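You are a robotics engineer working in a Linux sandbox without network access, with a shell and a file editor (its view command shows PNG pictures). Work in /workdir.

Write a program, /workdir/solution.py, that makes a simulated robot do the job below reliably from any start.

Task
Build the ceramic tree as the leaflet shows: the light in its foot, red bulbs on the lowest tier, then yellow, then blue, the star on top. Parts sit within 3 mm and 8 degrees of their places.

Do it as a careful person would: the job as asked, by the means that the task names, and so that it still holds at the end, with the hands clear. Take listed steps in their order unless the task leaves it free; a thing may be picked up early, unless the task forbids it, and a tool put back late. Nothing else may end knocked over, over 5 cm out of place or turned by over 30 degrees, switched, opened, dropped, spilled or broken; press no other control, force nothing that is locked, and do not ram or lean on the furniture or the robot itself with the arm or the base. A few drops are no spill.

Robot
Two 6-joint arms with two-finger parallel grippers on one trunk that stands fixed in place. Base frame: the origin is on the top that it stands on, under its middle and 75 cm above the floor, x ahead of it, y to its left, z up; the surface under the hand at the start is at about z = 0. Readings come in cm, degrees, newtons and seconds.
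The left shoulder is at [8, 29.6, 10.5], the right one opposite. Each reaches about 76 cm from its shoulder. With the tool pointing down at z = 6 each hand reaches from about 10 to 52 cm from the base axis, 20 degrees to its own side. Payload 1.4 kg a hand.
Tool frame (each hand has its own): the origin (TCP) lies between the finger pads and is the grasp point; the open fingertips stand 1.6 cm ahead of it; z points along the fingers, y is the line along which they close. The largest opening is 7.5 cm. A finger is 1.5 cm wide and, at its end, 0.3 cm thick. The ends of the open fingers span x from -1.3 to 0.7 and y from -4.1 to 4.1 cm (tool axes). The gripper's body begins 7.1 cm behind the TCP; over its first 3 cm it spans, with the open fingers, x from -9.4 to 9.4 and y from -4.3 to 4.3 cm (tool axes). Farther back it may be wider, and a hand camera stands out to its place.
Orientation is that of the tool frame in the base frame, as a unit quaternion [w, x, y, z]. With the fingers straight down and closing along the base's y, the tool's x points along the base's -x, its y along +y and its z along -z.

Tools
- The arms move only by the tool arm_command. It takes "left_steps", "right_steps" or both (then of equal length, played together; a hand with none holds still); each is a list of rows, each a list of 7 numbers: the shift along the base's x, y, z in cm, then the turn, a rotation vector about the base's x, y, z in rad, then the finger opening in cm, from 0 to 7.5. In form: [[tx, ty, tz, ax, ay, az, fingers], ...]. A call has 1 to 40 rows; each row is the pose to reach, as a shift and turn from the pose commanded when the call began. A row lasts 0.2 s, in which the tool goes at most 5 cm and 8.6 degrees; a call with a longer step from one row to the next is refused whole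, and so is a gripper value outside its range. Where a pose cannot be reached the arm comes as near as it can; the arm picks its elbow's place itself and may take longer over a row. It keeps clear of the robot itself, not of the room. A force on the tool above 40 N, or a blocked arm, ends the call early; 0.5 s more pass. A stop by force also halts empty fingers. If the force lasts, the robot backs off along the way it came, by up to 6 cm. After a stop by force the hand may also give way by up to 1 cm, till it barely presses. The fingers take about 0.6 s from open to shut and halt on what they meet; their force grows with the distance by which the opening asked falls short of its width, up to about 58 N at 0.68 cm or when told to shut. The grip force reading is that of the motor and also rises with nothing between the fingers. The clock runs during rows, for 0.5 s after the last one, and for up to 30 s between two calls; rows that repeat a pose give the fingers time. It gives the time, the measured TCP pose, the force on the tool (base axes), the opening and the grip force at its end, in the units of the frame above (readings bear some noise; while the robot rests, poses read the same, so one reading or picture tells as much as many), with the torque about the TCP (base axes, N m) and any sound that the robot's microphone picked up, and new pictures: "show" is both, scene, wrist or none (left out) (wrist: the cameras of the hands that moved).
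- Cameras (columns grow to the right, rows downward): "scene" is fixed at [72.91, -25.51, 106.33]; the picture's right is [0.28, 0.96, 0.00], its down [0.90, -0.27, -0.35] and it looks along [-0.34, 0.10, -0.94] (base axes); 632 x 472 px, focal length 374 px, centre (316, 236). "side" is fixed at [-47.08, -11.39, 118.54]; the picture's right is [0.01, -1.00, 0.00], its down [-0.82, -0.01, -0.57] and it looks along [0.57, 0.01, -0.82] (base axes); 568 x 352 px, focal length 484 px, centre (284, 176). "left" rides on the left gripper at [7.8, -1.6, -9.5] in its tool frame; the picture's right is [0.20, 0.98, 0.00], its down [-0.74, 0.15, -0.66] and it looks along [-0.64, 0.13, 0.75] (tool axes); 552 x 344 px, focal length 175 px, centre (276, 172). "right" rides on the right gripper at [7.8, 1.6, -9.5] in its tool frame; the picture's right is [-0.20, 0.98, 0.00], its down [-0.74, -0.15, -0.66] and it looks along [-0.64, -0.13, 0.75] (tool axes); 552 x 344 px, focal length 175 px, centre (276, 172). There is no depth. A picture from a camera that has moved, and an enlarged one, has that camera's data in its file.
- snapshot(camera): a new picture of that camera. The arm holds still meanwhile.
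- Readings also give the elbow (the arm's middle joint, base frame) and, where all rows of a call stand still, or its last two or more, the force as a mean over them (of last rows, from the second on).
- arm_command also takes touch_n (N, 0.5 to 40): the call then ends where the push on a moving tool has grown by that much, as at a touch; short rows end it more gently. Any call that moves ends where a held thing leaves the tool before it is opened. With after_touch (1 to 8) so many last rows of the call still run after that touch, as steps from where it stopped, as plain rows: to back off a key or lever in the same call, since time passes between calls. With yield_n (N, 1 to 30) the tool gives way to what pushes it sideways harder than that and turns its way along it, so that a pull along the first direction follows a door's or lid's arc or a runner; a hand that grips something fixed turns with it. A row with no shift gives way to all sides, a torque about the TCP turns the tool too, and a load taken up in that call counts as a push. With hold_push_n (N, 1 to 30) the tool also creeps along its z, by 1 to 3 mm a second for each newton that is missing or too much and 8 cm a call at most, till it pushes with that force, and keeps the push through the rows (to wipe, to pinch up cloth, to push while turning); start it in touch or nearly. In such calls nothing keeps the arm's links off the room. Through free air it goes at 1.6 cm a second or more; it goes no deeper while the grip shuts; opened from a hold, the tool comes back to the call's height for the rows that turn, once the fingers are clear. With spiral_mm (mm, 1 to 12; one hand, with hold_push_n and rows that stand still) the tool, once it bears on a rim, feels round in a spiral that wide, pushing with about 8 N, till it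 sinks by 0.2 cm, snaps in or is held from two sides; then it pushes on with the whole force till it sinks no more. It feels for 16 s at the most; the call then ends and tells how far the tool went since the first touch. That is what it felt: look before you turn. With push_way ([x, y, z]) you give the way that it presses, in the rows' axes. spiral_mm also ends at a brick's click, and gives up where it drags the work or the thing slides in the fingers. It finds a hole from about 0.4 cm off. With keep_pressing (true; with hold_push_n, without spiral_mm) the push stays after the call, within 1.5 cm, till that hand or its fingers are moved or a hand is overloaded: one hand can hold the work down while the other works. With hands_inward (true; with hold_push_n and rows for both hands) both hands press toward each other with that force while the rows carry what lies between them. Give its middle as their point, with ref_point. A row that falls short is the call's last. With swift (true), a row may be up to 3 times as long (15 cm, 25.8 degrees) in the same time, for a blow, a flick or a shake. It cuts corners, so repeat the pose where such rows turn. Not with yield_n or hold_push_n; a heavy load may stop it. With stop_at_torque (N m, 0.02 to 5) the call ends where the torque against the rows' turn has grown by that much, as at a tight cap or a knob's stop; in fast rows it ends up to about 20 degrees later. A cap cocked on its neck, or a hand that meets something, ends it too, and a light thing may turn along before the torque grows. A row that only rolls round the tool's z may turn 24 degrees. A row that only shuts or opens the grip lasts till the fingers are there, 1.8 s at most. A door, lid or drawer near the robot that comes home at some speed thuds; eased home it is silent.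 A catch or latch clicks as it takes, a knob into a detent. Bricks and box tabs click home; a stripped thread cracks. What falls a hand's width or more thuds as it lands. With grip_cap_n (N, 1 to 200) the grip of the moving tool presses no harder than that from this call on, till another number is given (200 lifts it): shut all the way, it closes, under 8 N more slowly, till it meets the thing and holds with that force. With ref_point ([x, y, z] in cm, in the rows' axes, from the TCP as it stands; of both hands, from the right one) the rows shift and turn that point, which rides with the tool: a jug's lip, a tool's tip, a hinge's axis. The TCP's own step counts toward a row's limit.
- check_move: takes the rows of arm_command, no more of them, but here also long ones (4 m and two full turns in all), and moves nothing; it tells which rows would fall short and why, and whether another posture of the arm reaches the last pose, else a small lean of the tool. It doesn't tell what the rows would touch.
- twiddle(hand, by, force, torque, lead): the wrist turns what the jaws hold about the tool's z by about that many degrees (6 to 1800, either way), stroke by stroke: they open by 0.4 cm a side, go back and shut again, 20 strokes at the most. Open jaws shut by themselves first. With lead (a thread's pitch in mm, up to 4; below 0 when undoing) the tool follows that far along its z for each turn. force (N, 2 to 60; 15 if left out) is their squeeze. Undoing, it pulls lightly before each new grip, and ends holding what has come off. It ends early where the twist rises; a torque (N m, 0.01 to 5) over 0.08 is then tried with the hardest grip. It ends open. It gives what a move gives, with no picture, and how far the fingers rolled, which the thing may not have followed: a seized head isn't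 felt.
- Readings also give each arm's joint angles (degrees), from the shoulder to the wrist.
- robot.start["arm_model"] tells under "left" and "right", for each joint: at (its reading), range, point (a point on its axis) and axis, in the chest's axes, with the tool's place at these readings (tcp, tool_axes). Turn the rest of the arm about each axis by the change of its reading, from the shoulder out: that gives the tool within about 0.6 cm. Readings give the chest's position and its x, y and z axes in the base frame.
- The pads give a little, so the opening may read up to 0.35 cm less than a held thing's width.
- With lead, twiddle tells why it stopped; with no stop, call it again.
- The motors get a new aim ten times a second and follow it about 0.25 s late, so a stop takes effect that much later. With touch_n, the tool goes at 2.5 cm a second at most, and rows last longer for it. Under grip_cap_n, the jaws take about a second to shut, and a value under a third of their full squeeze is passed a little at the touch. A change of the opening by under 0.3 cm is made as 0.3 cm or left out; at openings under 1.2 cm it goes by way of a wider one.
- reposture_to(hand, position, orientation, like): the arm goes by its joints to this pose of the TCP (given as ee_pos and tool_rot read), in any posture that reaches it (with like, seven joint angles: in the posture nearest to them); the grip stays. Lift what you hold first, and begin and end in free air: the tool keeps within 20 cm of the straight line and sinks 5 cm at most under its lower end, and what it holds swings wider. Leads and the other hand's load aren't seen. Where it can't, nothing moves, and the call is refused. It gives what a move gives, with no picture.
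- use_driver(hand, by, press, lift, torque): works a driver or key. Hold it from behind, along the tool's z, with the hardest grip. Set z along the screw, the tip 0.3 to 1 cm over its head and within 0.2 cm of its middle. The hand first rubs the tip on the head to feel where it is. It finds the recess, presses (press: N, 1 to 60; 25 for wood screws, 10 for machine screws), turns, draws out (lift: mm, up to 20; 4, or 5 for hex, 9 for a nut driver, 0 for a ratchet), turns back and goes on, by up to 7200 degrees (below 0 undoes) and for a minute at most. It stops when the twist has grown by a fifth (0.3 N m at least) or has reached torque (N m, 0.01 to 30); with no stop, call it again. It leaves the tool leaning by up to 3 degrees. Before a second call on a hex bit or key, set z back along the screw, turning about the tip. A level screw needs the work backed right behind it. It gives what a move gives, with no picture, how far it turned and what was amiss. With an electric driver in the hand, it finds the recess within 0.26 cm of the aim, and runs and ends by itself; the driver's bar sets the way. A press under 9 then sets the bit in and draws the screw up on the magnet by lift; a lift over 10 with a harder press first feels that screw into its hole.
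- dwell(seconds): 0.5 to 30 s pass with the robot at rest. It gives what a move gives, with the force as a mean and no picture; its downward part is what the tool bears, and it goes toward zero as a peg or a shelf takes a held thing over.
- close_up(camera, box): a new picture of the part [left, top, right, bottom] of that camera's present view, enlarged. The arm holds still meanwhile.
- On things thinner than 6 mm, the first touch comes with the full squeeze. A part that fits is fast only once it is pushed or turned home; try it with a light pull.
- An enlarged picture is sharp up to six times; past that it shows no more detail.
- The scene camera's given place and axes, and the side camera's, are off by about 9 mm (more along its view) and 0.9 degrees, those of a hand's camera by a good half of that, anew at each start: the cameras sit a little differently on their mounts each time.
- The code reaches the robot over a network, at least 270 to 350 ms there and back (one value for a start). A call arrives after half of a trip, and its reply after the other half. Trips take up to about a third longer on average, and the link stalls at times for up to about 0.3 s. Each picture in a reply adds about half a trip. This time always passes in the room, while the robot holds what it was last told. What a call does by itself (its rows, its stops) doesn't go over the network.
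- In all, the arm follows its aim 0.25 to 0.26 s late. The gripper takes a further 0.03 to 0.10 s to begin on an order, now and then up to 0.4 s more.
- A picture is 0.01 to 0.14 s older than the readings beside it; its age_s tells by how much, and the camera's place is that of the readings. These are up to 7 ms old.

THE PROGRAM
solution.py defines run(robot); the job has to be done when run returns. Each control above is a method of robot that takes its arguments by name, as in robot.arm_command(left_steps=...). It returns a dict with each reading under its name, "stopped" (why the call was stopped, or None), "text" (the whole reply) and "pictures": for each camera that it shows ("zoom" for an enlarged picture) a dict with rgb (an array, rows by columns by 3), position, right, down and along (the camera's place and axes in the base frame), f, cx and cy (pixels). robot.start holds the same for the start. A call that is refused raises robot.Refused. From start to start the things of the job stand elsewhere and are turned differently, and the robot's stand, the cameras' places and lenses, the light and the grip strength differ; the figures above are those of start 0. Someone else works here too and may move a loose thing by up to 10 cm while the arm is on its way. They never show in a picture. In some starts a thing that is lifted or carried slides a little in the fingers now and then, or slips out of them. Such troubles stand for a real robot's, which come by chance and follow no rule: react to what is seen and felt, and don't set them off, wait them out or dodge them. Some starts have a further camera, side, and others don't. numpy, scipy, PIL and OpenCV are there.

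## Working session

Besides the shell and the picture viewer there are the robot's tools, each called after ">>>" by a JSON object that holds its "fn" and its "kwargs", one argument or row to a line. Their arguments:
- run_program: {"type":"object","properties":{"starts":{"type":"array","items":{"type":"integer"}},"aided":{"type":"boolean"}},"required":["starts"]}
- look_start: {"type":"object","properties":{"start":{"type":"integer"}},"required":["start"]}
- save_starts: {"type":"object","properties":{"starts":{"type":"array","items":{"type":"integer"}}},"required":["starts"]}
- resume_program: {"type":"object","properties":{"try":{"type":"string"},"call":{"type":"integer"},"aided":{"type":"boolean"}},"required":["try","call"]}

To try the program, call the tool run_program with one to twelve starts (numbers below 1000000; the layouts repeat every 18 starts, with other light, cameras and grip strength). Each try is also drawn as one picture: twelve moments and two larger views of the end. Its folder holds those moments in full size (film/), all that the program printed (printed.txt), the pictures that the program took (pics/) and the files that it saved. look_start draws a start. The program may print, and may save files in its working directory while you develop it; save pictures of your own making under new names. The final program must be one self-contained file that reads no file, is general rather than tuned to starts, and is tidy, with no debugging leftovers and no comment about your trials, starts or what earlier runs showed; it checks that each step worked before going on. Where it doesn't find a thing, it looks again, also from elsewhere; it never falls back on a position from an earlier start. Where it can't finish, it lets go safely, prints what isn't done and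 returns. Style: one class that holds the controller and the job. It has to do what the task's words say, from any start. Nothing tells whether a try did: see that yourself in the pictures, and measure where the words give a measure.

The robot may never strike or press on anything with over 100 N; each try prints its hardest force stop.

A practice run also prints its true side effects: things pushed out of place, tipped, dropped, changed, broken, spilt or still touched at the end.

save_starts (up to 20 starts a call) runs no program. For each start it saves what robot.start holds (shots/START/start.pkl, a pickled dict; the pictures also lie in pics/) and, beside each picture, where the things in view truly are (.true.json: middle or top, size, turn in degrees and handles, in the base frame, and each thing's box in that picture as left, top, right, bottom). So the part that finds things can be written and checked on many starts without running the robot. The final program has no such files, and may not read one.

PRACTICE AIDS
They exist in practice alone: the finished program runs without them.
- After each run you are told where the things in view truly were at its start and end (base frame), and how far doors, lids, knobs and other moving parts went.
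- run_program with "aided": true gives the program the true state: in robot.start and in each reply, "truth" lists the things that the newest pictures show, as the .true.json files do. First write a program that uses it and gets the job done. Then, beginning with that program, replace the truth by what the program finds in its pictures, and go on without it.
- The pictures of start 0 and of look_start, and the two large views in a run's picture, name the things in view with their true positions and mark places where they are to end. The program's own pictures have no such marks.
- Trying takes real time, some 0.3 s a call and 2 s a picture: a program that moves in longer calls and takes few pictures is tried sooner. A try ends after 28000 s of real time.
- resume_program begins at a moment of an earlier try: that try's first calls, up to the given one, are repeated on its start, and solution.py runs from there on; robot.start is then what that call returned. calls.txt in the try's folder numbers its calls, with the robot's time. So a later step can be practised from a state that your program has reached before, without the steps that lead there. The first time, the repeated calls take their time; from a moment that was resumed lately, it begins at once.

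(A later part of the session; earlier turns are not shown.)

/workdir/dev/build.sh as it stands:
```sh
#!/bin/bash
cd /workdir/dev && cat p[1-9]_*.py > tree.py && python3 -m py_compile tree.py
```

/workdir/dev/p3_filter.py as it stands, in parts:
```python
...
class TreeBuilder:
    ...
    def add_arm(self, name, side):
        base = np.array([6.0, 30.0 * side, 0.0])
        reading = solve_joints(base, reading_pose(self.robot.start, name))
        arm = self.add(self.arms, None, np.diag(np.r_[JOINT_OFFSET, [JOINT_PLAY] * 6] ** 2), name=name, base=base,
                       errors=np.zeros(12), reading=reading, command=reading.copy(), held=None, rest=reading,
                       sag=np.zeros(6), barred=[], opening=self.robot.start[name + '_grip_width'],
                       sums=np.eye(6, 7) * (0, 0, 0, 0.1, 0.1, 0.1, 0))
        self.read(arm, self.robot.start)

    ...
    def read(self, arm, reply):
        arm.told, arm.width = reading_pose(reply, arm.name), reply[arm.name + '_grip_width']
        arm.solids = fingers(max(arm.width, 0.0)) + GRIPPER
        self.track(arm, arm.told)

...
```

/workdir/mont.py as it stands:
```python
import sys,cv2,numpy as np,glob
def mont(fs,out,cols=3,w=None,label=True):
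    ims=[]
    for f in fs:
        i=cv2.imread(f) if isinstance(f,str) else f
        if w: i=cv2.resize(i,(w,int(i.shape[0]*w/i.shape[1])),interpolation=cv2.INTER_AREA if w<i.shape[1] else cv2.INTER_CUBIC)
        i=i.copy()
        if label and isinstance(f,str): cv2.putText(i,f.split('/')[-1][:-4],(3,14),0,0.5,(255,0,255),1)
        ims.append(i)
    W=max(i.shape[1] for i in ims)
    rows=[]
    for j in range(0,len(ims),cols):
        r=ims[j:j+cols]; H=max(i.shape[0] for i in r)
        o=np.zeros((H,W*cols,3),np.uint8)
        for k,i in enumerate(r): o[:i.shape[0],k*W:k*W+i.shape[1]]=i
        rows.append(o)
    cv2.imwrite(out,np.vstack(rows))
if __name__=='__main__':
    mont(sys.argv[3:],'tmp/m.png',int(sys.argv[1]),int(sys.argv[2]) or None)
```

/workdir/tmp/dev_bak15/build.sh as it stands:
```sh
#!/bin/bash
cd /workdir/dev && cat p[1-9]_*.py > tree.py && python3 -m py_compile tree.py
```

>>> {"fn": "run_program", "kwargs": {
  "starts": [0,1,2,3,4,5,6,8,9,10,12,13]
}}

```text
start 0: the program ran to its end; ended at 58 s after 39 calls; force stops 0; side effects: none; picture: runs/017_start0/film.png
truly, at the start (base frame, cm): tree foot middle [38.5, -22.3, 2.8], turned -45.0 degrees; battery light middle [36.5, -39.7, 1.3], turned -81.0 degrees; large tree tier middle [68.2, -40.9, 3.0], turned 154.0 degrees; red peg bulb middle [38.1, 12.9, 1.9], turned -68.0 degrees; red peg bulb middle [37.1, 2.8, 1.9], turned -63.0 degrees; red peg bulb middle [51.1, -35.5, 1.9], turned -108.0 degrees; medium tree tier middle [58.0, -24.0, 2.8], turned -45.0 degrees; yellow peg bulb middle [52.7, -10.8, 1.9], turned -172.0 degrees; yellow peg bulb middle [44.3, -5.8, 1.9], turned -15.0 degrees; yellow peg bulb middle [48.9, -16.6, 1.9], turned -89.0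 degrees; small tree tier middle [5.5, 11.3, 2.6], turned 46.0 degrees; blue peg bulb middle [46.8, -13.5, 1.9], turned -90.0 degrees; blue peg bulb middle [50.2, -29.4, 1.9], turned -69.0 degrees; blue peg bulb middle [47.9, -8.3, 1.9], turned -152.0 degrees; tree tip middle [39.2, -3.2, 2.6], turned -45.0 degrees; gold star middle [20.3, -1.6, 3.3], turned 43.0 degrees
truly, at the end (base frame, cm): tree foot middle [38.5, -22.3, 2.8], turned -45.0 degrees; battery light middle [36.5, -39.7, 1.3], turned -81.0 degrees; large tree tier middle [68.2, -40.9, 3.0], turned 154.0 degrees; red peg bulb middle [21.0, -17.1, 1.9], turned 170.0 degrees; red peg bulb middle [37.1, 2.8, 1.9], turned -63.0 degrees; red peg bulb middle [51.1, -35.5, 1.9], turned -108.0 degrees; medium tree tier middle [58.0, -24.0, 2.8], turned -45.0 degrees; yellow peg bulb middle [52.7, -10.8, 1.9], turned -172.0 degrees; yellow peg bulb middle [10.5, 5.4, 1.9], turned 50.0 degrees; yellow peg bulb middle [44.3, -5.8, 1.9], turned -15.0 degrees; yellow peg bulb middle [48.9, -16.6, 1.9], turned -89.0 degrees; small tree tier middle [5.5, 11.3, 2.6], turned 46.0 degrees; blue peg bulb middle [46.8, -13.5, 1.9], turned -90.0 degrees; blue peg bulb middle [21.5, -25.0, 1.9], turned -109.0 degrees; blue peg bulb middle [50.2, -29.4, 1.9], turned -69.0 degrees; blue peg bulb middle [47.9, -8.3, 1.9], turned -152.0 degrees
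after explore 39 {}

start 1: the program ran to its end; ended at 68 s after 52 calls; force stops 0; side effects: none; picture: runs/017_start1/film.png
truly, at the start (base frame, cm): tree foot middle [28.4, -29.5, 2.8], turned 132.0 degrees; battery light middle [45.4, -35.7, 1.3], turned 43.0 degrees; large tree tier middle [51.4, -51.1, 3.0], turned 2.0 degrees; red peg bulb middle [24.7, 8.3, 1.9], turned 66.0 degrees; red peg bulb middle [43.2, -24.8, 1.9], turned -149.0 degrees; red peg bulb middle [8.4, 14.5, 1.9], turned -133.0 degrees; red peg bulb middle [39.3, -37.5, 1.9], turned 141.0 degrees; medium tree tier middle [58.5, -26.2, 2.8], turned -38.0 degrees; yellow peg bulb middle [51.4, -15.9, 1.9], turned 48.0 degrees; yellow peg bulb middle [33.2, 14.8, 1.9], turned 170.0 degrees; yellow peg bulb middle [9.7, -3.8, 1.9], turned -39.0 degrees; yellow peg bulb middle [30.7, 4.8, 1.9], turned 46.0 degrees; small tree tier middle [17.7, -22.2, 2.6], turned -46.0 degrees; blue peg bulb middle [38.3, -8.8, 1.9], turned 144.0 degrees; blue peg bulb middle [49.2, -9.1, 1.9], turned 18.0 degrees; blue peg bulb middle [42.6, -5.6, 1.9], turned 80.0 degrees
truly, at the end (base frame, cm): tree foot middle [28.4, -29.5, 2.8], turned 132.0 degrees; battery light middle [45.4, -35.7, 1.3], turned 43.0 degrees; large tree tier middle [51.4, -51.1, 3.0], turned 2.0 degrees; red peg bulb middle [24.7, 8.3, 1.9], turned 66.0 degrees; red peg bulb middle [43.2, -24.8, 1.9], turned -149.0 degrees; red peg bulb middle [8.4, 14.5, 1.9], turned -133.0 degrees; red peg bulb middle [39.3, -37.5, 1.9], turned 141.0 degrees; medium tree tier middle [58.5, -26.2, 2.8], turned -38.0 degrees; yellow peg bulb middle [51.4, -15.9, 1.9], turned 48.0 degrees; yellow peg bulb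 middle [33.2, 14.8, 1.9], turned 170.0 degrees; yellow peg bulb middle [9.7, -3.8, 1.9], turned -39.0 degrees; yellow peg bulb middle [30.7, 4.8, 1.9], turned 46.0 degrees; small tree tier middle [17.7, -22.2, 2.6], turned -46.0 degrees; blue peg bulb middle [38.3, -8.8, 1.9], turned 144.0 degrees; blue peg bulb middle [49.2, -9.1, 1.9], turned 18.0 degrees; blue peg bulb middle [42.6, -5.6, 1.9], turned 80.0 degrees
after explore 35 {'tip': 1, 'yellow bulb': 1, 'blue bulb': 1}
after search 52 {}

start 2: the program ran to its end; ended at 145 s after 77 calls; force stops 0; side effects: none; picture: runs/017_start2/film.png
truly, at the start (base frame, cm): tree foot middle [22.8, -31.1, 2.8], turned -127.0 degrees; battery light middle [51.7, -44.7, 1.3], turned -108.0 degrees; large tree tier middle [59.9, -53.8, 3.0], turned -54.0 degrees; red peg bulb middle [16.3, 6.4, 1.9], turned -1.0 degrees; red peg bulb middle [27.6, 7.6, 1.9], turned -168.0 degrees; red peg bulb middle [38.5, -4.2, 1.9], turned 136.0 degrees; red peg bulb middle [21.5, -17.2, 1.9], turned 178.0 degrees; medium tree tier middle [55.8, -28.8, 2.8], turned -16.0 degrees; yellow peg bulb middle [43.0, -19.6, 1.9], turned -111.0 degrees; yellow peg bulb middle [15.5, 12.5, 1.9], turned 64.0 degrees; yellow peg bulb middle [39.8, -22.3, 1.9], turned 45.0 degrees; yellow peg bulb middle [33.0, -21.9, 1.9], turned -1.0 degrees; small tree tier middle [5.8, 9.4, 2.6], turned 57.0 degrees; blue peg bulb middle [32.7, -27.5, 1.9], turned -135.0 degrees; blue peg bulb middle [13.5, -23.8, 1.9], turned -104.0 degrees; blue peg bulb middle [30.0, -20.0, 1.9], turned 164.0 degrees
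truly, at the end (base frame, cm): tree foot middle [22.8, -31.1, 2.8], turned -127.0 degrees; battery light middle [51.7, -44.7, 1.3], turned -108.0 degrees; large tree tier middle [59.9, -53.8, 3.0], turned -54.0 degrees; red peg bulb middle [16.3, 6.4, 1.9], turned -1.0 degrees; red peg bulb middle [27.6, 7.6, 1.9], turned -168.0 degrees; red peg bulb middle [38.5, -4.2, 1.9], turned 136.0 degrees; red peg bulb middle [21.5, -17.2, 1.9], turned 178.0 degrees; medium tree tier middle [55.8, -28.8, 2.8], turned -16.0 degrees; yellow peg bulb middle [43.0, -19.6, 1.9], turned -111.0 degrees; yellow peg bulb middle [15.5, 12.5, 1.9], turned 64.0 degrees; yellow peg bulb middle [39.8, -22.3, 1.9], turned 45.0 degrees; yellow peg bulb middle [33.0, -21.9, 1.9], turned -1.0 degrees; small tree tier middle [5.8, 9.4, 2.6], turned 57.0 degrees; blue peg bulb middle [32.7, -27.5, 1.9], turned -135.0 degrees; blue peg bulb middle [13.5, -23.8, 1.9], turned -104.0 degrees; blue peg bulb middle [30.0, -20.0, 1.9], turned 164.0 degrees
after explore 35 {'large tier': 1, 'medium tier': 1}
after search 77 {'red bulb': -1, 'blue bulb': -1}

start 3: the program ran to its end; ended at 55 s after 36 calls; force stops 0; side effects: none; picture: runs/017_start3/film.png
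truly, at the start (base frame, cm): tree foot middle [37.0, -24.8, 2.8], turned -131.0 degrees; battery light middle [33.6, -43.1, 1.3], turned -7.0 degrees; large tree tier middle [51.3, -45.7, 3.0], turned -157.0 degrees; red peg bulb middle [41.9, -11.5, 1.9], turned -163.0 degrees; red peg bulb middle [11.9, -0.2, 1.9], turned 138.0 degrees; red peg bulb middle [27.1, 9.6, 1.9], turned 48.0 degrees; red peg bulb middle [28.4, 2.9, 1.9], turned -96.0 degrees; medium tree tier middle [58.9, -28.6, 2.8], turned -49.0 degrees; yellow peg bulb middle [50.1, -21.6, 1.9], turned -51.0 degrees; yellow peg bulb middle [47.2, -7.5, 1.9], turned -109.0 degrees; yellow peg bulb middle [20.3, -18.8, 1.9], turned 44.0 degrees; yellow peg bulb middle [14.8, 0.1, 0.6], turned 43.0 degrees; small tree tier middle [12.1, 10.0, 2.6], turned -46.0 degrees; blue peg bulb middle [31.4, 16.4, 1.9], turned -127.0 degrees; blue peg bulb middle [27.0, -35.5, 1.9], turned -70.0 degrees; blue peg bulb middle [24.9, 20.6, 1.9], turned 152.0 degrees
truly, at the end (base frame, cm): tree foot middle [37.0, -24.8, 2.8], turned -131.0 degrees; battery light middle [33.6, -43.1, 1.3], turned -7.0 degrees; large tree tier middle [51.3, -45.7, 3.0], turned -157.0 degrees; red peg bulb middle [41.9, -11.5, 1.9], turned -163.0 degrees; red peg bulb middle [11.9, -0.2, 1.9], turned 138.0 degrees; red peg bulb middle [27.1, 9.6, 1.9], turned 48.0 degrees; red peg bulb middle [28.4, 2.9, 1.9], turned -96.0 degrees; medium tree tier middle [58.9, -28.6, 2.8], turned -49.0 degrees; yellow peg bulb middle [50.1, -21.6, 1.9], turned -51.0 degrees; yellow peg bulb middle [47.2, -7.5, 1.9], turned -109.0 degrees; yellow peg bulb middle [20.3, -18.8, 1.9], turned 44.0 degrees; yellow peg bulb middle [14.8, 0.1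, 0.6], turned 43.0 degrees; small tree tier middle [12.1, 10.0, 2.6], turned -46.0 degrees; blue peg bulb middle [31.4, 16.4, 1.9], turned -127.0 degrees; blue peg bulb middle [27.0, -35.5, 1.9], turned -70.0 degrees; blue peg bulb middle [24.9, 20.6, 1.9], turned 152.0 degrees
after explore 36 {}

start 4: the program ran to its end; ended at 119 s after 73 calls; force stops 0; side effects: none; picture: runs/017_start4/film.png
truly, at the start (base frame, cm): tree foot middle [37.7, -22.8, 2.8], turned -41.0 degrees; battery light middle [53.1, -13.4, 1.3], turned -25.0 degrees; large tree tier middle [51.3, -45.7, 3.0], turned -54.0 degrees; red peg bulb middle [33.4, -33.0, 1.9], turned -18.0 degrees; red peg bulb middle [44.2, -12.3, 1.9], turned -77.0 degrees; red peg bulb middle [48.0, -11.7, 1.9], turned 152.0 degrees; red peg bulb middle [46.7, -7.8, 1.9], turned 41.0 degrees; medium tree tier middle [59.6, -29.5, 2.8], turned -147.0 degrees; yellow peg bulb middle [39.8, -37.3, 1.9], turned -75.0 degrees; yellow peg bulb middle [29.4, -33.4, 1.9], turned 47.0 degrees; yellow peg bulb middle [40.1, -7.6, 1.9], turned 81.0 degrees; yellow peg bulb middle [19.4, -26.9, 1.9], turned 156.0 degrees; small tree tier middle [25.2, 16.8, 2.6], turned 35.0 degrees; blue peg bulb middle [27.8, 7.7, 1.9], turned -48.0 degrees; blue peg bulb middle [48.0, -34.4, 1.9], turned -78.0 degrees; blue peg bulb middle [23.0, 3.9, 2.5], turned 123.0 degrees
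truly, at the end (base frame, cm): tree foot middle [37.7, -22.8, 2.8], turned -41.0 degrees; battery light middle [53.1, -13.4, 1.3], turned -25.0 degrees; large tree tier middle [51.3, -45.7, 3.0], turned -54.0 degrees; red peg bulb middle [33.4, -33.0, 1.9], turned -18.0 degrees; red peg bulb middle [44.2, -12.3, 1.9], turned -77.0 degrees; red peg bulb middle [48.0, -11.7, 1.9], turned 152.0 degrees; red peg bulb middle [46.7, -7.8, 1.9], turned 41.0 degrees; medium tree tier middle [59.6, -29.5, 2.8], turned -147.0 degrees; yellow peg bulb middle [39.8, -37.3, 1.9], turned -75.0 degrees; yellow peg bulb middle [29.4, -33.4, 1.9], turned 47.0 degrees; yellow peg bulb middle [40.1, -7.6, 1.9], turned 81.0 degrees; yellow peg bulb middle [19.4, -26.9, 1.9], turned 156.0 degrees; small tree tier middle [25.2, 16.8, 2.6], turned 35.0 degrees; blue peg bulb middle [27.8, 7.7, 1.9], turned -48.0 degrees; blue peg bulb middle [48.0, -34.4, 1.9], turned -78.0 degrees; blue peg bulb middle [23.0, 3.9, 2.5], turned 123.0 degrees
after explore 36 {'large tier': 1, 'medium tier': 1}
after search 73 {}

start 5: the program ran to its end; ended at 51 s after 34 calls; force stops 0; side effects: none; picture: runs/017_start5/film.png
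truly, at the start (base frame, cm): tree foot middle [58.1, 7.3, 2.8], turned 82.0 degrees; battery light middle [42.7, -18.7, 1.3], turned 138.0 degrees; large tree tier middle [79.3, -15.6, 3.0], turned 14.0 degrees; red peg bulb middle [32.8, -13.8, 1.9], turned -128.0 degrees; red peg bulb middle [21.4, -7.9, 1.9], turned -111.0 degrees; red peg bulb middle [30.2, -9.0, 1.9], turned 7.0 degrees; red peg bulb middle [42.6, 9.6, 1.9], turned 137.0 degrees; medium tree tier middle [80.2, 11.1, 2.8], turned 131.0 degrees; yellow peg bulb middle [32.6, 11.5, 1.9], turned -29.0 degrees; yellow peg bulb middle [49.5, -14.4, 1.9], turned 44.0 degrees; yellow peg bulb middle [53.0, -3.2, 1.9], turned 25.0 degrees; yellow peg bulb middle [47.0, -3.3, 1.9], turned -171.0 degrees; small tree tier middle [24.9, 22.0, 2.6], turned -92.0 degrees; blue peg bulb middle [56.7, 17.7, 1.9], turned -151.0 degrees; blue peg bulb middle [58.1, -15.0, 1.9], turned -67.0 degrees; blue peg bulb middle [14.1, 4.4, 1.9], turned -134.0 degrees
truly, at the end (base frame, cm): tree foot middle [58.1, 7.3, 2.8], turned 82.0 degrees; battery light middle [42.7, -18.7, 1.3], turned 138.0 degrees; large tree tier middle [79.3, -15.6, 3.0], turned 14.0 degrees; red peg bulb middle [32.8, -13.8, 1.9], turned -128.0 degrees; red peg bulb middle [21.4, -7.9, 1.9], turned -111.0 degrees; red peg bulb middle [30.2, -9.0, 1.9], turned 7.0 degrees; red peg bulb middle [42.6, 9.6, 1.9], turned 137.0 degrees; medium tree tier middle [80.2, 11.1, 2.8], turned 131.0 degrees; yellow peg bulb middle [32.6, 11.5, 1.9], turned -29.0 degrees; yellow peg bulb middle [49.5, -14.4, 1.9], turned 44.0 degrees; yellow peg bulb middle [53.0, -3.2, 1.9], turned 25.0 degrees; yellow peg bulb middle [47.0, -3.3, 1.9], turned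 -171.0 degrees; small tree tier middle [24.9, 22.0, 2.6], turned -92.0 degrees; blue peg bulb middle [56.7, 17.7, 1.9], turned -151.0 degrees; blue peg bulb middle [58.1, -15.0, 1.9], turned -67.0 degrees; blue peg bulb middle [14.1, 4.4, 1.9], turned -134.0 degrees
after explore 34 {}

start 6: the program ran to its end; ended at 62 s after 40 calls; force stops 0; side effects: none; picture: runs/017_start6/film.png
truly, at the start (base frame, cm): tree foot middle [53.1, -1.0, 2.8], turned -3.0 degrees; battery light middle [59.9, -12.9, 1.3], turned 119.0 degrees; large tree tier middle [80.0, -9.6, 3.0], turned 14.0 degrees; red peg bulb middle [9.3, -7.4, 1.9], turned 73.0 degrees; red peg bulb middle [31.3, 12.0, 1.9], turned -124.0 degrees; red peg bulb middle [9.8, 15.5, 1.9], turned 26.0 degrees; red peg bulb middle [25.8, 24.5, 1.9], turned -60.0 degrees; medium tree tier middle [69.1, 13.0, 2.8], turned -8.0 degrees; yellow peg bulb middle [31.9, 18.4, 1.9], turned -119.0 degrees; yellow peg bulb middle [65.6, -0.6, 1.9], turned -155.0 degrees; yellow peg bulb middle [29.1, -5.8, 1.9], turned 104.0 degrees; yellow peg bulb middle [16.1, 13.2, 1.9], turned -24.0 degrees; small tree tier middle [28.8, -12.8, 2.6], turned 92.0 degrees; blue peg bulb middle [49.6, -15.5, 1.9], turned -127.0 degrees; blue peg bulb middle [58.2, 8.9, 1.9], turned 84.0 degrees; blue peg bulb middle [26.3, 16.9, 1.9], turned -166.0 degrees
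truly, at the end (base frame, cm): tree foot middle [53.1, -1.0, 2.8], turned -3.0 degrees; battery light middle [59.9, -12.9, 1.3], turned 119.0 degrees; large tree tier middle [80.0, -9.6, 3.0], turned 14.0 degrees; red peg bulb middle [9.3, -7.4, 1.9], turned 73.0 degrees; red peg bulb middle [31.3, 12.0, 1.9], turned -124.0 degrees; red peg bulb middle [9.8, 15.5, 1.9], turned 26.0 degrees; red peg bulb middle [25.8, 24.5, 1.9], turned -60.0 degrees; medium tree tier middle [69.1, 13.0, 2.8], turned -8.0 degrees; yellow peg bulb middle [31.9, 18.4, 1.9], turned -119.0 degrees; yellow peg bulb middle [65.6, -0.6, 1.9], turned -155.0 degrees; yellow peg bulb middle [29.1, -5.8, 1.9], turned 104.0 degrees; yellow peg bulb middle [16.1, 13.2, 1.9], turned -24.0 degrees; small tree tier middle [28.8, -12.8, 2.6], turned 92.0 degrees; blue peg bulb middle [49.6, -15.5, 1.9], turned -127.0 degrees; blue peg bulb middle [58.2, 8.9, 1.9], turned 84.0 degrees; blue peg bulb middle [26.3, 16.9, 1.9], turned -166.0 degrees
after explore 34 {'large tier': 1, 'red bulb': -1, 'yellow bulb': -2, 'blue bulb': -2}
after search 40 {}

start 8: the program ran to its end; ended at 61 s after 39 calls; force stops 0; side effects: none; picture: runs/017_start8/film.png
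truly, at the start (base frame, cm): tree foot middle [37.0, -32.8, 2.8], turned 59.0 degrees; battery light middle [15.2, -19.9, 1.3], turned 155.0 degrees; large tree tier middle [49.4, -50.0, 3.0], turned 62.0 degrees; red peg bulb middle [9.4, -6.3, 1.9], turned 146.0 degrees; red peg bulb middle [31.0, 5.0, 1.9], turned 130.0 degrees; red peg bulb middle [40.6, -8.7, 1.9], turned 105.0 degrees; red peg bulb middle [38.9, 0.1, 1.9], turned 59.0 degrees; medium tree tier middle [64.6, -37.6, 2.8], turned -175.0 degrees; yellow peg bulb middle [50.3, -22.3, 1.9], turned -47.0 degrees; yellow peg bulb middle [15.2, -10.8, 1.9], turned 178.0 degrees; yellow peg bulb middle [50.5, -9.4, 1.9], turned 110.0 degrees; yellow peg bulb middle [28.4, -25.9, 1.9], turned -75.0 degrees; small tree tier middle [10.7, 4.6, 2.6], turned -58.0 degrees; blue peg bulb middle [34.9, -17.7, 1.9], turned -16.0 degrees; blue peg bulb middle [32.1, -1.1, 1.9], turned 24.0 degrees; blue peg bulb middle [42.4, -4.8, 1.9], turned 30.0 degrees
truly, at the end (base frame, cm): tree foot middle [37.0, -32.8, 2.8], turned 59.0 degrees; battery light middle [15.2, -19.9, 1.3], turned 155.0 degrees; large tree tier middle [49.4, -50.0, 3.0], turned 62.0 degrees; red peg bulb middle [9.4, -6.3, 1.9], turned 146.0 degrees; red peg bulb middle [31.0, 5.0, 1.9], turned 130.0 degrees; red peg bulb middle [40.6, -8.7, 1.9], turned 105.0 degrees; red peg bulb middle [38.9, 0.1, 1.9], turned 59.0 degrees; medium tree tier middle [64.6, -37.6, 2.8], turned -175.0 degrees; yellow peg bulb middle [50.3, -22.3, 1.9], turned -47.0 degrees; yellow peg bulb middle [15.2, -10.8, 1.9], turned 178.0 degrees; yellow peg bulb middle [50.5, -9.4, 1.9], turned 110.0 degrees; yellow peg bulb middle [28.4, -25.9, 1.9],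 turned -75.0 degrees; small tree tier middle [10.7, 4.6, 2.6], turned -58.0 degrees; blue peg bulb middle [34.9, -17.7, 1.9], turned -16.0 degrees; blue peg bulb middle [32.1, -1.1, 1.9], turned 24.0 degrees; blue peg bulb middle [42.4, -4.8, 1.9], turned 30.0 degrees
after explore 36 {'blue bulb': 1}
after search 39 {}

start 9: the program ran to its end; ended at 42 s after 32 calls; force stops 0; side effects: none; picture: runs/017_start9/film.png
truly, at the start (base frame, cm): tree foot middle [36.8, -26.3, 2.8], turned -46.0 degrees; battery light middle [49.5, -36.5, 1.3], turned 110.0 degrees; large tree tier middle [56.4, -45.0, 3.0], turned -41.0 degrees; red peg bulb middle [19.8, -22.8, 1.9], turned -140.0 degrees; red peg bulb middle [20.8, 7.6, 1.9], turned -28.0 degrees; red peg bulb middle [30.4, 6.7, 1.9], turned -86.0 degrees; red peg bulb middle [24.6, -30.1, 1.9], turned -38.0 degrees; medium tree tier middle [58.0, -24.0, 2.8], turned -45.0 degrees; yellow peg bulb middle [30.3, -20.3, 1.9], turned -45.0 degrees; yellow peg bulb middle [50.9, -17.5, 1.9], turned -55.0 degrees; yellow peg bulb middle [9.5, -3.8, 1.9], turned -153.0 degrees; yellow peg bulb middle [23.5, -26.9, 1.9], turned 127.0 degrees; small tree tier middle [17.1, 19.1, 2.6], turned 177.0 degrees; blue peg bulb middle [30.4, -37.5, 1.9], turned -131.0 degrees; blue peg bulb middle [13.1, -1.9, 0.6], turned -139.0 degrees; blue peg bulb middle [45.5, -11.7, 1.9], turned 132.0 degrees
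truly, at the end (base frame, cm): tree foot middle [36.8, -26.3, 2.8], turned -46.0 degrees; battery light middle [49.5, -36.5, 1.3], turned 110.0 degrees; large tree tier middle [56.4, -45.0, 3.0], turned -41.0 degrees; red peg bulb middle [19.8, -22.8, 1.9], turned -140.0 degrees; red peg bulb middle [20.8, 7.6, 1.9], turned -28.0 degrees; red peg bulb middle [30.4, 6.7, 1.9], turned -86.0 degrees; red peg bulb middle [24.6, -30.1, 1.9], turned -38.0 degrees; medium tree tier middle [58.0, -24.0, 2.8], turned -45.0 degrees; yellow peg bulb middle [30.3, -20.3, 1.9], turned -45.0 degrees; yellow peg bulb middle [50.9, -17.5, 1.9], turned -55.0 degrees; yellow peg bulb middle [9.5, -3.8, 1.9], turned -153.0 degrees; yellow peg bulb middle [23.5, -26.9, 1.9], turned 127.0 degrees; small tree tier middle [17.1, 19.1, 2.6], turned 177.0 degrees; blue peg bulb middle [30.4, -37.5, 1.9], turned -131.0 degrees; blue peg bulb middle [13.1, -1.9, 0.6], turned -139.0 degrees; blue peg bulb middle [45.5, -11.7, 1.9], turned 132.0 degrees
after explore 32 {}

start 10: the program ran to its end; ended at 0 s after 1 calls; force stops 0; side effects: none; picture: runs/017_start10/film.png
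truly, at the start (base frame, cm): tree foot middle [15.2, -10.2, 2.8], turned 23.0 degrees; battery light middle [29.1, -3.3, 1.3], turned 110.0 degrees; large tree tier middle [44.0, -38.7, 3.0], turned -163.0 degrees; red peg bulb middle [45.5, 15.9, 1.9], turned 130.0 degrees; red peg bulb middle [44.3, 1.3, 1.9], turned 42.0 degrees; red peg bulb middle [38.1, -0.8, 1.9], turned 130.0 degrees; red peg bulb middle [48.8, 12.4, 1.9], turned -137.0 degrees; medium tree tier middle [42.0, -16.9, 2.8], turned -94.0 degrees; yellow peg bulb middle [20.3, 12.7, 1.9], turned -167.0 degrees; yellow peg bulb middle [46.6, 27.0, 0.6], turned -139.0 degrees; yellow peg bulb middle [39.5, 47.4, 1.9], turned 144.0 degrees; small tree tier middle [50.0, 41.3, 2.6], turned -62.0 degrees; blue peg bulb middle [35.3, -5.6, 1.9], turned -70.0 degrees; blue peg bulb middle [45.1, -3.7, 1.9], turned 59.0 degrees; blue peg bulb middle [33.7, 30.5, 1.9], turned -2.0 degrees; blue peg bulb middle [46.1, 21.3, 1.9], turned 31.0 degrees
truly, at the end (base frame, cm): tree foot middle [15.2, -10.2, 2.8], turned 23.0 degrees; battery light middle [29.1, -3.3, 1.3], turned 110.0 degrees; large tree tier middle [44.0, -38.7, 3.0], turned -163.0 degrees; red peg bulb middle [45.5, 15.9, 1.9], turned 130.0 degrees; red peg bulb middle [44.3, 1.3, 1.9], turned 42.0 degrees; red peg bulb middle [38.1, -0.8, 1.9], turned 130.0 degrees; red peg bulb middle [48.8, 12.4, 1.9], turned -137.0 degrees; medium tree tier middle [42.0, -16.9, 2.8], turned -94.0 degrees; yellow peg bulb middle [20.3, 12.7, 1.9], turned -167.0 degrees; yellow peg bulb middle [46.6, 27.0, 0.6], turned -139.0 degrees; yellow peg bulb middle [39.5, 47.4, 1.9], turned 144.0 degrees; small tree tier middle [50.0, 41.3, 2.6],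 turned -62.0 degrees; blue peg bulb middle [35.3, -5.6, 1.9], turned -70.0 degrees; blue peg bulb middle [45.1, -3.7, 1.9], turned 59.0 degrees; blue peg bulb middle [33.7, 30.5, 1.9], turned -2.0 degrees; blue peg bulb middle [46.1, 21.3, 1.9], turned 31.0 degrees
EXC Refused: 7.51 is not a number from 0 to 7.5

start 12: the program ran to its end; ended at 0 s after 1 calls; force stops 0; side effects: none; picture: runs/017_start12/film.png
truly, at the start (base frame, cm): tree foot middle [37.7, -2.2, 2.8], turned -97.0 degrees; battery light middle [40.7, -35.6, 1.3], turned -92.0 degrees; large tree tier middle [23.8, -37.6, 3.0], turned 54.0 degrees; red peg bulb middle [20.3, -5.7, 1.9], turned 82.0 degrees; red peg bulb middle [18.4, 0.9, 1.9], turned 91.0 degrees; red peg bulb middle [11.5, -3.4, 1.9], turned 87.0 degrees; red peg bulb middle [11.0, -10.9, 1.9], turned 54.0 degrees; medium tree tier middle [43.9, -18.8, 2.8], turned -89.0 degrees; yellow peg bulb middle [23.3, 29.1, 1.9], turned -152.0 degrees; yellow peg bulb middle [14.9, 2.9, 1.9], turned 62.0 degrees; yellow peg bulb middle [40.5, 17.2, 1.9], turned -52.0 degrees; yellow peg bulb middle [48.3, 22.3, 1.9], turned 114.0 degrees; small tree tier middle [24.4, 40.6, 2.6], turned -54.0 degrees; blue peg bulb middle [24.9, 20.9, 1.9], turned -159.0 degrees; blue peg bulb middle [23.7, -11.8, 1.9], turned 168.0 degrees; blue peg bulb middle [41.6, 40.3, 1.9], turned 21.0 degrees
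truly, at the end (base frame, cm): tree foot middle [37.7, -2.2, 2.8], turned -97.0 degrees; battery light middle [40.7, -35.6, 1.3], turned -92.0 degrees; large tree tier middle [23.8, -37.6, 3.0], turned 54.0 degrees; red peg bulb middle [20.3, -5.7, 1.9], turned 82.0 degrees; red peg bulb middle [18.4, 0.9, 1.9], turned 91.0 degrees; red peg bulb middle [11.5, -3.4, 1.9], turned 87.0 degrees; red peg bulb middle [11.0, -10.9, 1.9], turned 54.0 degrees; medium tree tier middle [43.9, -18.8, 2.8], turned -89.0 degrees; yellow peg bulb middle [23.3, 29.1, 1.9], turned -152.0 degrees; yellow peg bulb middle [14.9, 2.9, 1.9], turned 62.0 degrees; yellow peg bulb middle [40.5, 17.2, 1.9], turned -52.0 degrees; yellow peg bulb middle [48.3, 22.3, 1.9], turned 114.0 degrees; small tree tier middle [24.4, 40.6, 2.6], turned -54.0 degrees; blue peg bulb middle [24.9, 20.9, 1.9], turned -159.0 degrees; blue peg bulb middle [23.7, -11.8, 1.9], turned 168.0 degrees; blue peg bulb middle [41.6, 40.3, 1.9], turned 21.0 degrees
EXC Refused: 7.51 is not a number from 0 to 7.5

start 13: the program ran to its end; ended at 182 s after 97 calls; force stops 0; side effects: none; picture: runs/017_start13/film.png
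truly, at the start (base frame, cm): tree foot middle [31.5, -3.0, 2.8], turned -90.0 degrees; battery light middle [41.9, -2.4, 1.3], turned -151.0 degrees; large tree tier middle [32.9, -35.8, 3.0], turned -80.0 degrees; red peg bulb middle [11.6, 20.0, 1.9], turned -134.0 degrees; red peg bulb middle [44.5, 17.3, 1.9], turned 68.0 degrees; red peg bulb middle [19.1, -4.2, 1.9], turned -114.0 degrees; red peg bulb middle [47.1, 24.7, 1.9], turned -115.0 degrees; medium tree tier middle [33.7, -19.4, 2.8], turned -86.0 degrees; yellow peg bulb middle [45.7, 29.8, 1.9], turned -154.0 degrees; yellow peg bulb middle [47.7, -3.3, 1.9], turned 120.0 degrees; yellow peg bulb middle [50.0, -12.9, 1.9], turned -86.0 degrees; yellow peg bulb middle [46.6, 21.2, 1.9], turned 145.0 degrees; small tree tier middle [25.1, 44.7, 2.6], turned 64.0 degrees; blue peg bulb middle [25.3, 32.0, 1.9], turned 152.0 degrees; blue peg bulb middle [44.2, 13.3, 1.9], turned 47.0 degrees; blue peg bulb middle [35.3, 28.0, 0.6], turned 0.0 degrees
truly, at the end (base frame, cm): tree foot middle [31.5, -3.0, 2.8], turned -90.0 degrees; battery light middle [41.9, -2.4, 1.3], turned -151.0 degrees; large tree tier middle [32.9, -35.8, 3.0], turned -80.0 degrees; red peg bulb middle [11.6, 20.0, 1.9], turned -134.0 degrees; red peg bulb middle [44.5, 17.3, 1.9], turned 68.0 degrees; red peg bulb middle [19.1, -4.2, 1.9], turned -114.0 degrees; red peg bulb middle [47.1, 24.7, 1.9], turned -115.0 degrees; medium tree tier middle [33.7, -19.4, 2.8], turned -86.0 degrees; yellow peg bulb middle [45.7, 29.8, 1.9], turned -154.0 degrees; yellow peg bulb middle [47.7, -3.3, 1.9], turned 120.0 degrees; yellow peg bulb middle [50.0, -12.9, 1.9], turned -86.0 degrees; yellow peg bulb middle [46.6, 21.2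, 1.9], turned 145.0 degrees; small tree tier middle [25.1, 44.7, 2.6], turned 64.0 degrees; blue peg bulb middle [25.3, 32.0, 1.9], turned 152.0 degrees; blue peg bulb middle [44.2, 13.3, 1.9], turned 47.0 degrees; blue peg bulb middle [35.3, 28.0, 0.6], turned 0.0 degrees
after explore 37 {'foot': 1, 'small tier': 1, 'tip': 1, 'red bulb': 1, 'yellow bulb': 1}
after search 97 {'light': 1, 'large tier': 1, 'star': -1, 'blue bulb': -1}
```

```bash
cd /workdir; export OMP_NUM_THREADS=1; sed -i "s/opening=self.robot.start\[name + '_grip_width'\],/opening=7.5,/" dev/p3_filter.py; dev/build.sh; awk '$1<=37' runs/017_start13/dbg.txt | cut -c1-260 | head -42; python3 dev/ov.py 17:13 3 700 3 4 5 15 18 21
```

```text
   1     4   route left [25.5 46.6 40.8] [ 40. -25.  75.  65.  -1.   0.] miss [-0.19  0.11  0.2 ]
   2     8   route right [ 25.5 -46.5  40.8] [-40. -25.  74.  66.  -0.  -1.] miss [-0.18  0.01  0.12]
   3    11   pic scene f1700 large:0.90/8 !small:0.35/1 blue:1.00/0 0.2s +large[ 31.7 -40.9   0. ] +blue[44.2  8.6  0. ]
   4    14   pic scene f1700 blue:1.00/0 small:0.91/0 star:0.86/0 yellow:1.00/0 yellow:1.00/0 red:1.00/0 red:1.00/0 blue:1.00/0 blue:0.93/0 blue:1.00/0 board:1.00/1 0.3s +small[25.3 40.9  0. ] +star[32.8 18.6  0.7] +yellow[46.  25.2  0. ] +yellow[46.8 16.5  0.
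   5    16   pic scene f1700 board:1.00/1 small:0.93/0 star:1.00/0 yellow:1.00/0 yellow:1.00/0 red:1.00/0 red:1.00/0 blue:1.00/0 blue:1.00/0 !tip:0.21/0 blue:1.00/0 0.2s +blue[35.3 21.9  0.6]
   6    18   pic scene f1700 small:0.93/0 blue:1.00/0 0.1s
   7    21   pic scene f1700 large:0.92/2 0.1s
   8    24   pic scene f1700 large:0.91/0 !small:0.33/1 0.1s
   9    26   pic scene f1700 small:0.91/0 yellow:1.00/0 blue:1.00/0 0.1s
  10    30   pic side f976 board:0.90/8 small:0.83/5 star:0.80/0 yellow:1.00/0 yellow:1.00/0 red:1.00/0 blue:1.00/0 blue:1.00/0 0.1s
  11    32   pic side f976 large:0.93/3 medium:0.88/0 yellow:0.93/0 0.2s +medium[ 32.9 -22.8   0. ] +yellow[ 49.4 -16.5   0. ]
  12    35   pic side f976 red:1.00/0 0.0s +red[11.1 17.4  0. ]
  13    37   pic side f976 board:0.86/0 small:0.86/0 star:0.85/0 yellow:1.00/0 blue:1.00/0 blue:1.00/0 red:1.00/0 0.1s
  14    39   pic side f976 large:0.90/1 medium:0.89/0 0.1s
  15    41   pic side f976 board:0.84/0 small:0.79/0 star:0.85/0 yellow:1.00/0 yellow:1.00/0 red:1.00/0 blue:1.00/0 blue:1.00/0 0.1s
  16    43   pic side f976 medium:0.90/0 red:1.00/0 0.1s
  17    46   route left [21.3 39.2 18. ] [ 29. -32. 115.  72.  -5. -14.] miss [-0.3   0.1  -0.01]
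  19    51   pic left f174 small:0.91/6 yellow:1.00/1 red:1.00/1 blue:1.00/0 0.1s
  21    59   route left [ 35.7 -13.2  14.7] [-46.  37.  59.  52.  40.  47.] miss [ 0.44 -0.11 -0.06]
  23    63   pic left f174 !large:0.35/3 !medium:0.33/5 yellow:0.74/9 0.1s -large[ 31.9 -38.2   0. ]
  25    69   route left [24.7 39.2 17.4] [ 19. -21. 110.  76. -21. -53.] miss [ 0.01 -0.17  0.15]
  27    73   pic left f174 small:0.86/3 0.0s
  28    76   route left [25.5 46.5 40.5] [ 40. -26.  76.  64.  -0.  -0.] miss [-0.15 -0.04 -0.12]
  29    78   route right [ 29.3 -22.8  18. ] [ 18. -18. 108.  66.   1.   3.] miss [ 0.08  0.04 -0.32]
  31    82   pic right f174 !board:0.16/9 medium:0.82/8 large:0.85/11 light:1.00/0 !yellow:0.58/0 0.2s +large[ 33.3 -37.5   0. ] +light[42.9 -3.8 -0. ]
  32    86   route right [21.5 27.8 18.2] [75. 42. 46. 41. -1. -1.] miss [ 0.07 -0.37  0.4 ]
  34    91   pic right f174 !small:0.07/1 !star:0.15/1 !yellow:0.06/1 !red:0.00/0 !blue:0.00/0 blue:0.62/17 !small:0.39/3 !light:0.29/0 !star:0.58/1 !yellow:0.43/0 !red:0.41/0 !blue:0.53/0 !blue:0.43/0 0.3s -small[26.2 44.  -0. ] -yellow[46.8 28.7  0. ]
  35    95   route right [ 30.6 -18.2  17.8] [32. -2. 94. 83. 24. 75.] miss [ 0.05  0.31 -0.27]
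  37    98   pic right f174 large:0.74/6 medium:0.80/9 yellow:1.00/0 0.1s +yellow[48.  -5.9 -0. ]
  37    98     leaflet [54.99 -9.29 -0.91] yaw 0 tilt 0.5 seen 0 sd [1.51 0.72 0.63]
  37    98     blue bulb [44.57 11.22 -0.  ] yaw -0 tilt 0.1 seen 1 sd [0.1  0.18 0.18]
  37    98     star [33.21 21.17  0.7 ] yaw -0 tilt 0.2 seen 4 sd [1.11 0.17 0.15]
  37    98     yellow bulb [47.14 19.18  0.  ] yaw -0 tilt 0.2 seen 3 sd [0.1  0.17 0.18]
  37    98     red bulb [47.64 22.75  0.  ] yaw -0 tilt 0.2 seen 4 sd [0.1  0.17 0.18]
  37    98     red bulb [44.92 15.28 -0.  ] yaw -0 tilt 0.1 seen 1 sd [0.1  0.18 0.18]
  37    98     blue bulb [25.74 30.47 -0.  ] yaw 0 tilt 0.2 seen 5 sd [0.1  0.17 0.14]
  37    98     blue bulb [34.05 34.04  0.  ] yaw 0 tilt 0.2 seen 7 sd [0.1  0.17 0.15]
  37    98     board [33.18 21.17  0.03] yaw -91 tilt 0.1 seen 4 sd [0.31 0.14 0.16]
  37    98     blue bulb [35.78 24.41  0.6 ] yaw 90 tilt 89.5 seen 0 sd [4.97 0.12 0.2 ]
  37    98     medium tier [ 33.47 -21.72  -0.01] yaw 3 tilt 0.1 seen 4 sd [0.27 0.21 0.14]
  37    98     yellow bulb [ 50.03 -15.4   -0.  ] yaw -0 tilt 0.2 seen 1 sd [0.1  0.21 0.19]
  37    98     red bulb [11.71 18.43  0.  ] yaw -0 tilt 0.3 seen 2 sd [0.1  0.16 0.14]Traceback (most recent call last):
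  File "/workdir/dev/ov.py", line 22, in <module>
    R=load(sys.argv[1]); mont([draw(R[abs(int(n))],plain=int(n)<0) for n in sys.argv[4:]],'/workdir/tmp/m.png',int(sys.argv[2]),int(sys.argv[3]))
                                    ~^^^^^^^^^^^^^
KeyError: 21
```

```bash
cd /workdir; export OMP_NUM_THREADS=1; python3 dev/ov.py 17:13 3 600 3 8 14 19 23 31; python3 - <<'E'
import cv2,json,glob,numpy as np
a=cv2.imread('/workdir/tmp/m.png'); ims=[cv2.imread(f) for f in ['/workdir/runs/017_start13/pics/000_scene.png','/workdir/runs/017_start13/pics/000_side.png']]
ims=[cv2.resize(i,(int(i.shape[1]*600/i.shape[0]),600)) for i in ims]; b=np.hstack(ims); b=cv2.resize(b,(a.shape[1],int(600*a.shape[1]/b.shape[1])))
c=np.vstack([a,b]); cv2.imwrite('/workdir/tmp/m.png',cv2.resize(c,(1700,int(c.shape[0]*1700/c.shape[1])),interpolation=cv2.INTER_AREA))
for n in('scene','side'): print(open('/workdir/runs/017_start13/pics/000_%s.json'%n).read()[:400].replace('\n',''))
E
tail -4 runs/017_start13/dbg.txt | cut -c1-200
```

```text
{"position": [-67.75, 90.75, 128.88], "right": [-0.6526, -0.7577, 0.0], "down": [-0.5176, 0.4459, -0.7303], "along": [0.5533, -0.4766, -0.6832], "f": 648.4, "cx": 316.0, "cy": 236.0, "age_s": 0.039}
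{"position": [-22.37, -49.51, 79.76], "right": [0.726, -0.6876, 0.0], "down": [-0.4814, -0.5083, -0.714], "along": [0.491, 0.5184, -0.7001], "f": 465.9, "cx": 284.0, "cy": 176.0, "age_s": 0.045}
  97   233     red bulb [19.19 -4.55  0.  ] yaw -0 tilt 0.3 seen 0 sd [0.1  0.22 0.21]
  97   233     left [-2.3  -0.19 -0.39 -1.94 -1.62 -2.96] sd [0.29 0.32 0.37 0.33 0.27 0.34] cam [-0.67  0.36  0.2   0.09  0.16 -0.95]
  97   233     right [-6.34  0.86  0.54  2.44 -1.78 -1.17] sd [0.24 0.35 0.43 0.29 0.27 0.36] cam [-0.45  0.45  0.48 -0.4  -0.13 -0.59]
  97   233 END robot time 225 clock 182
```

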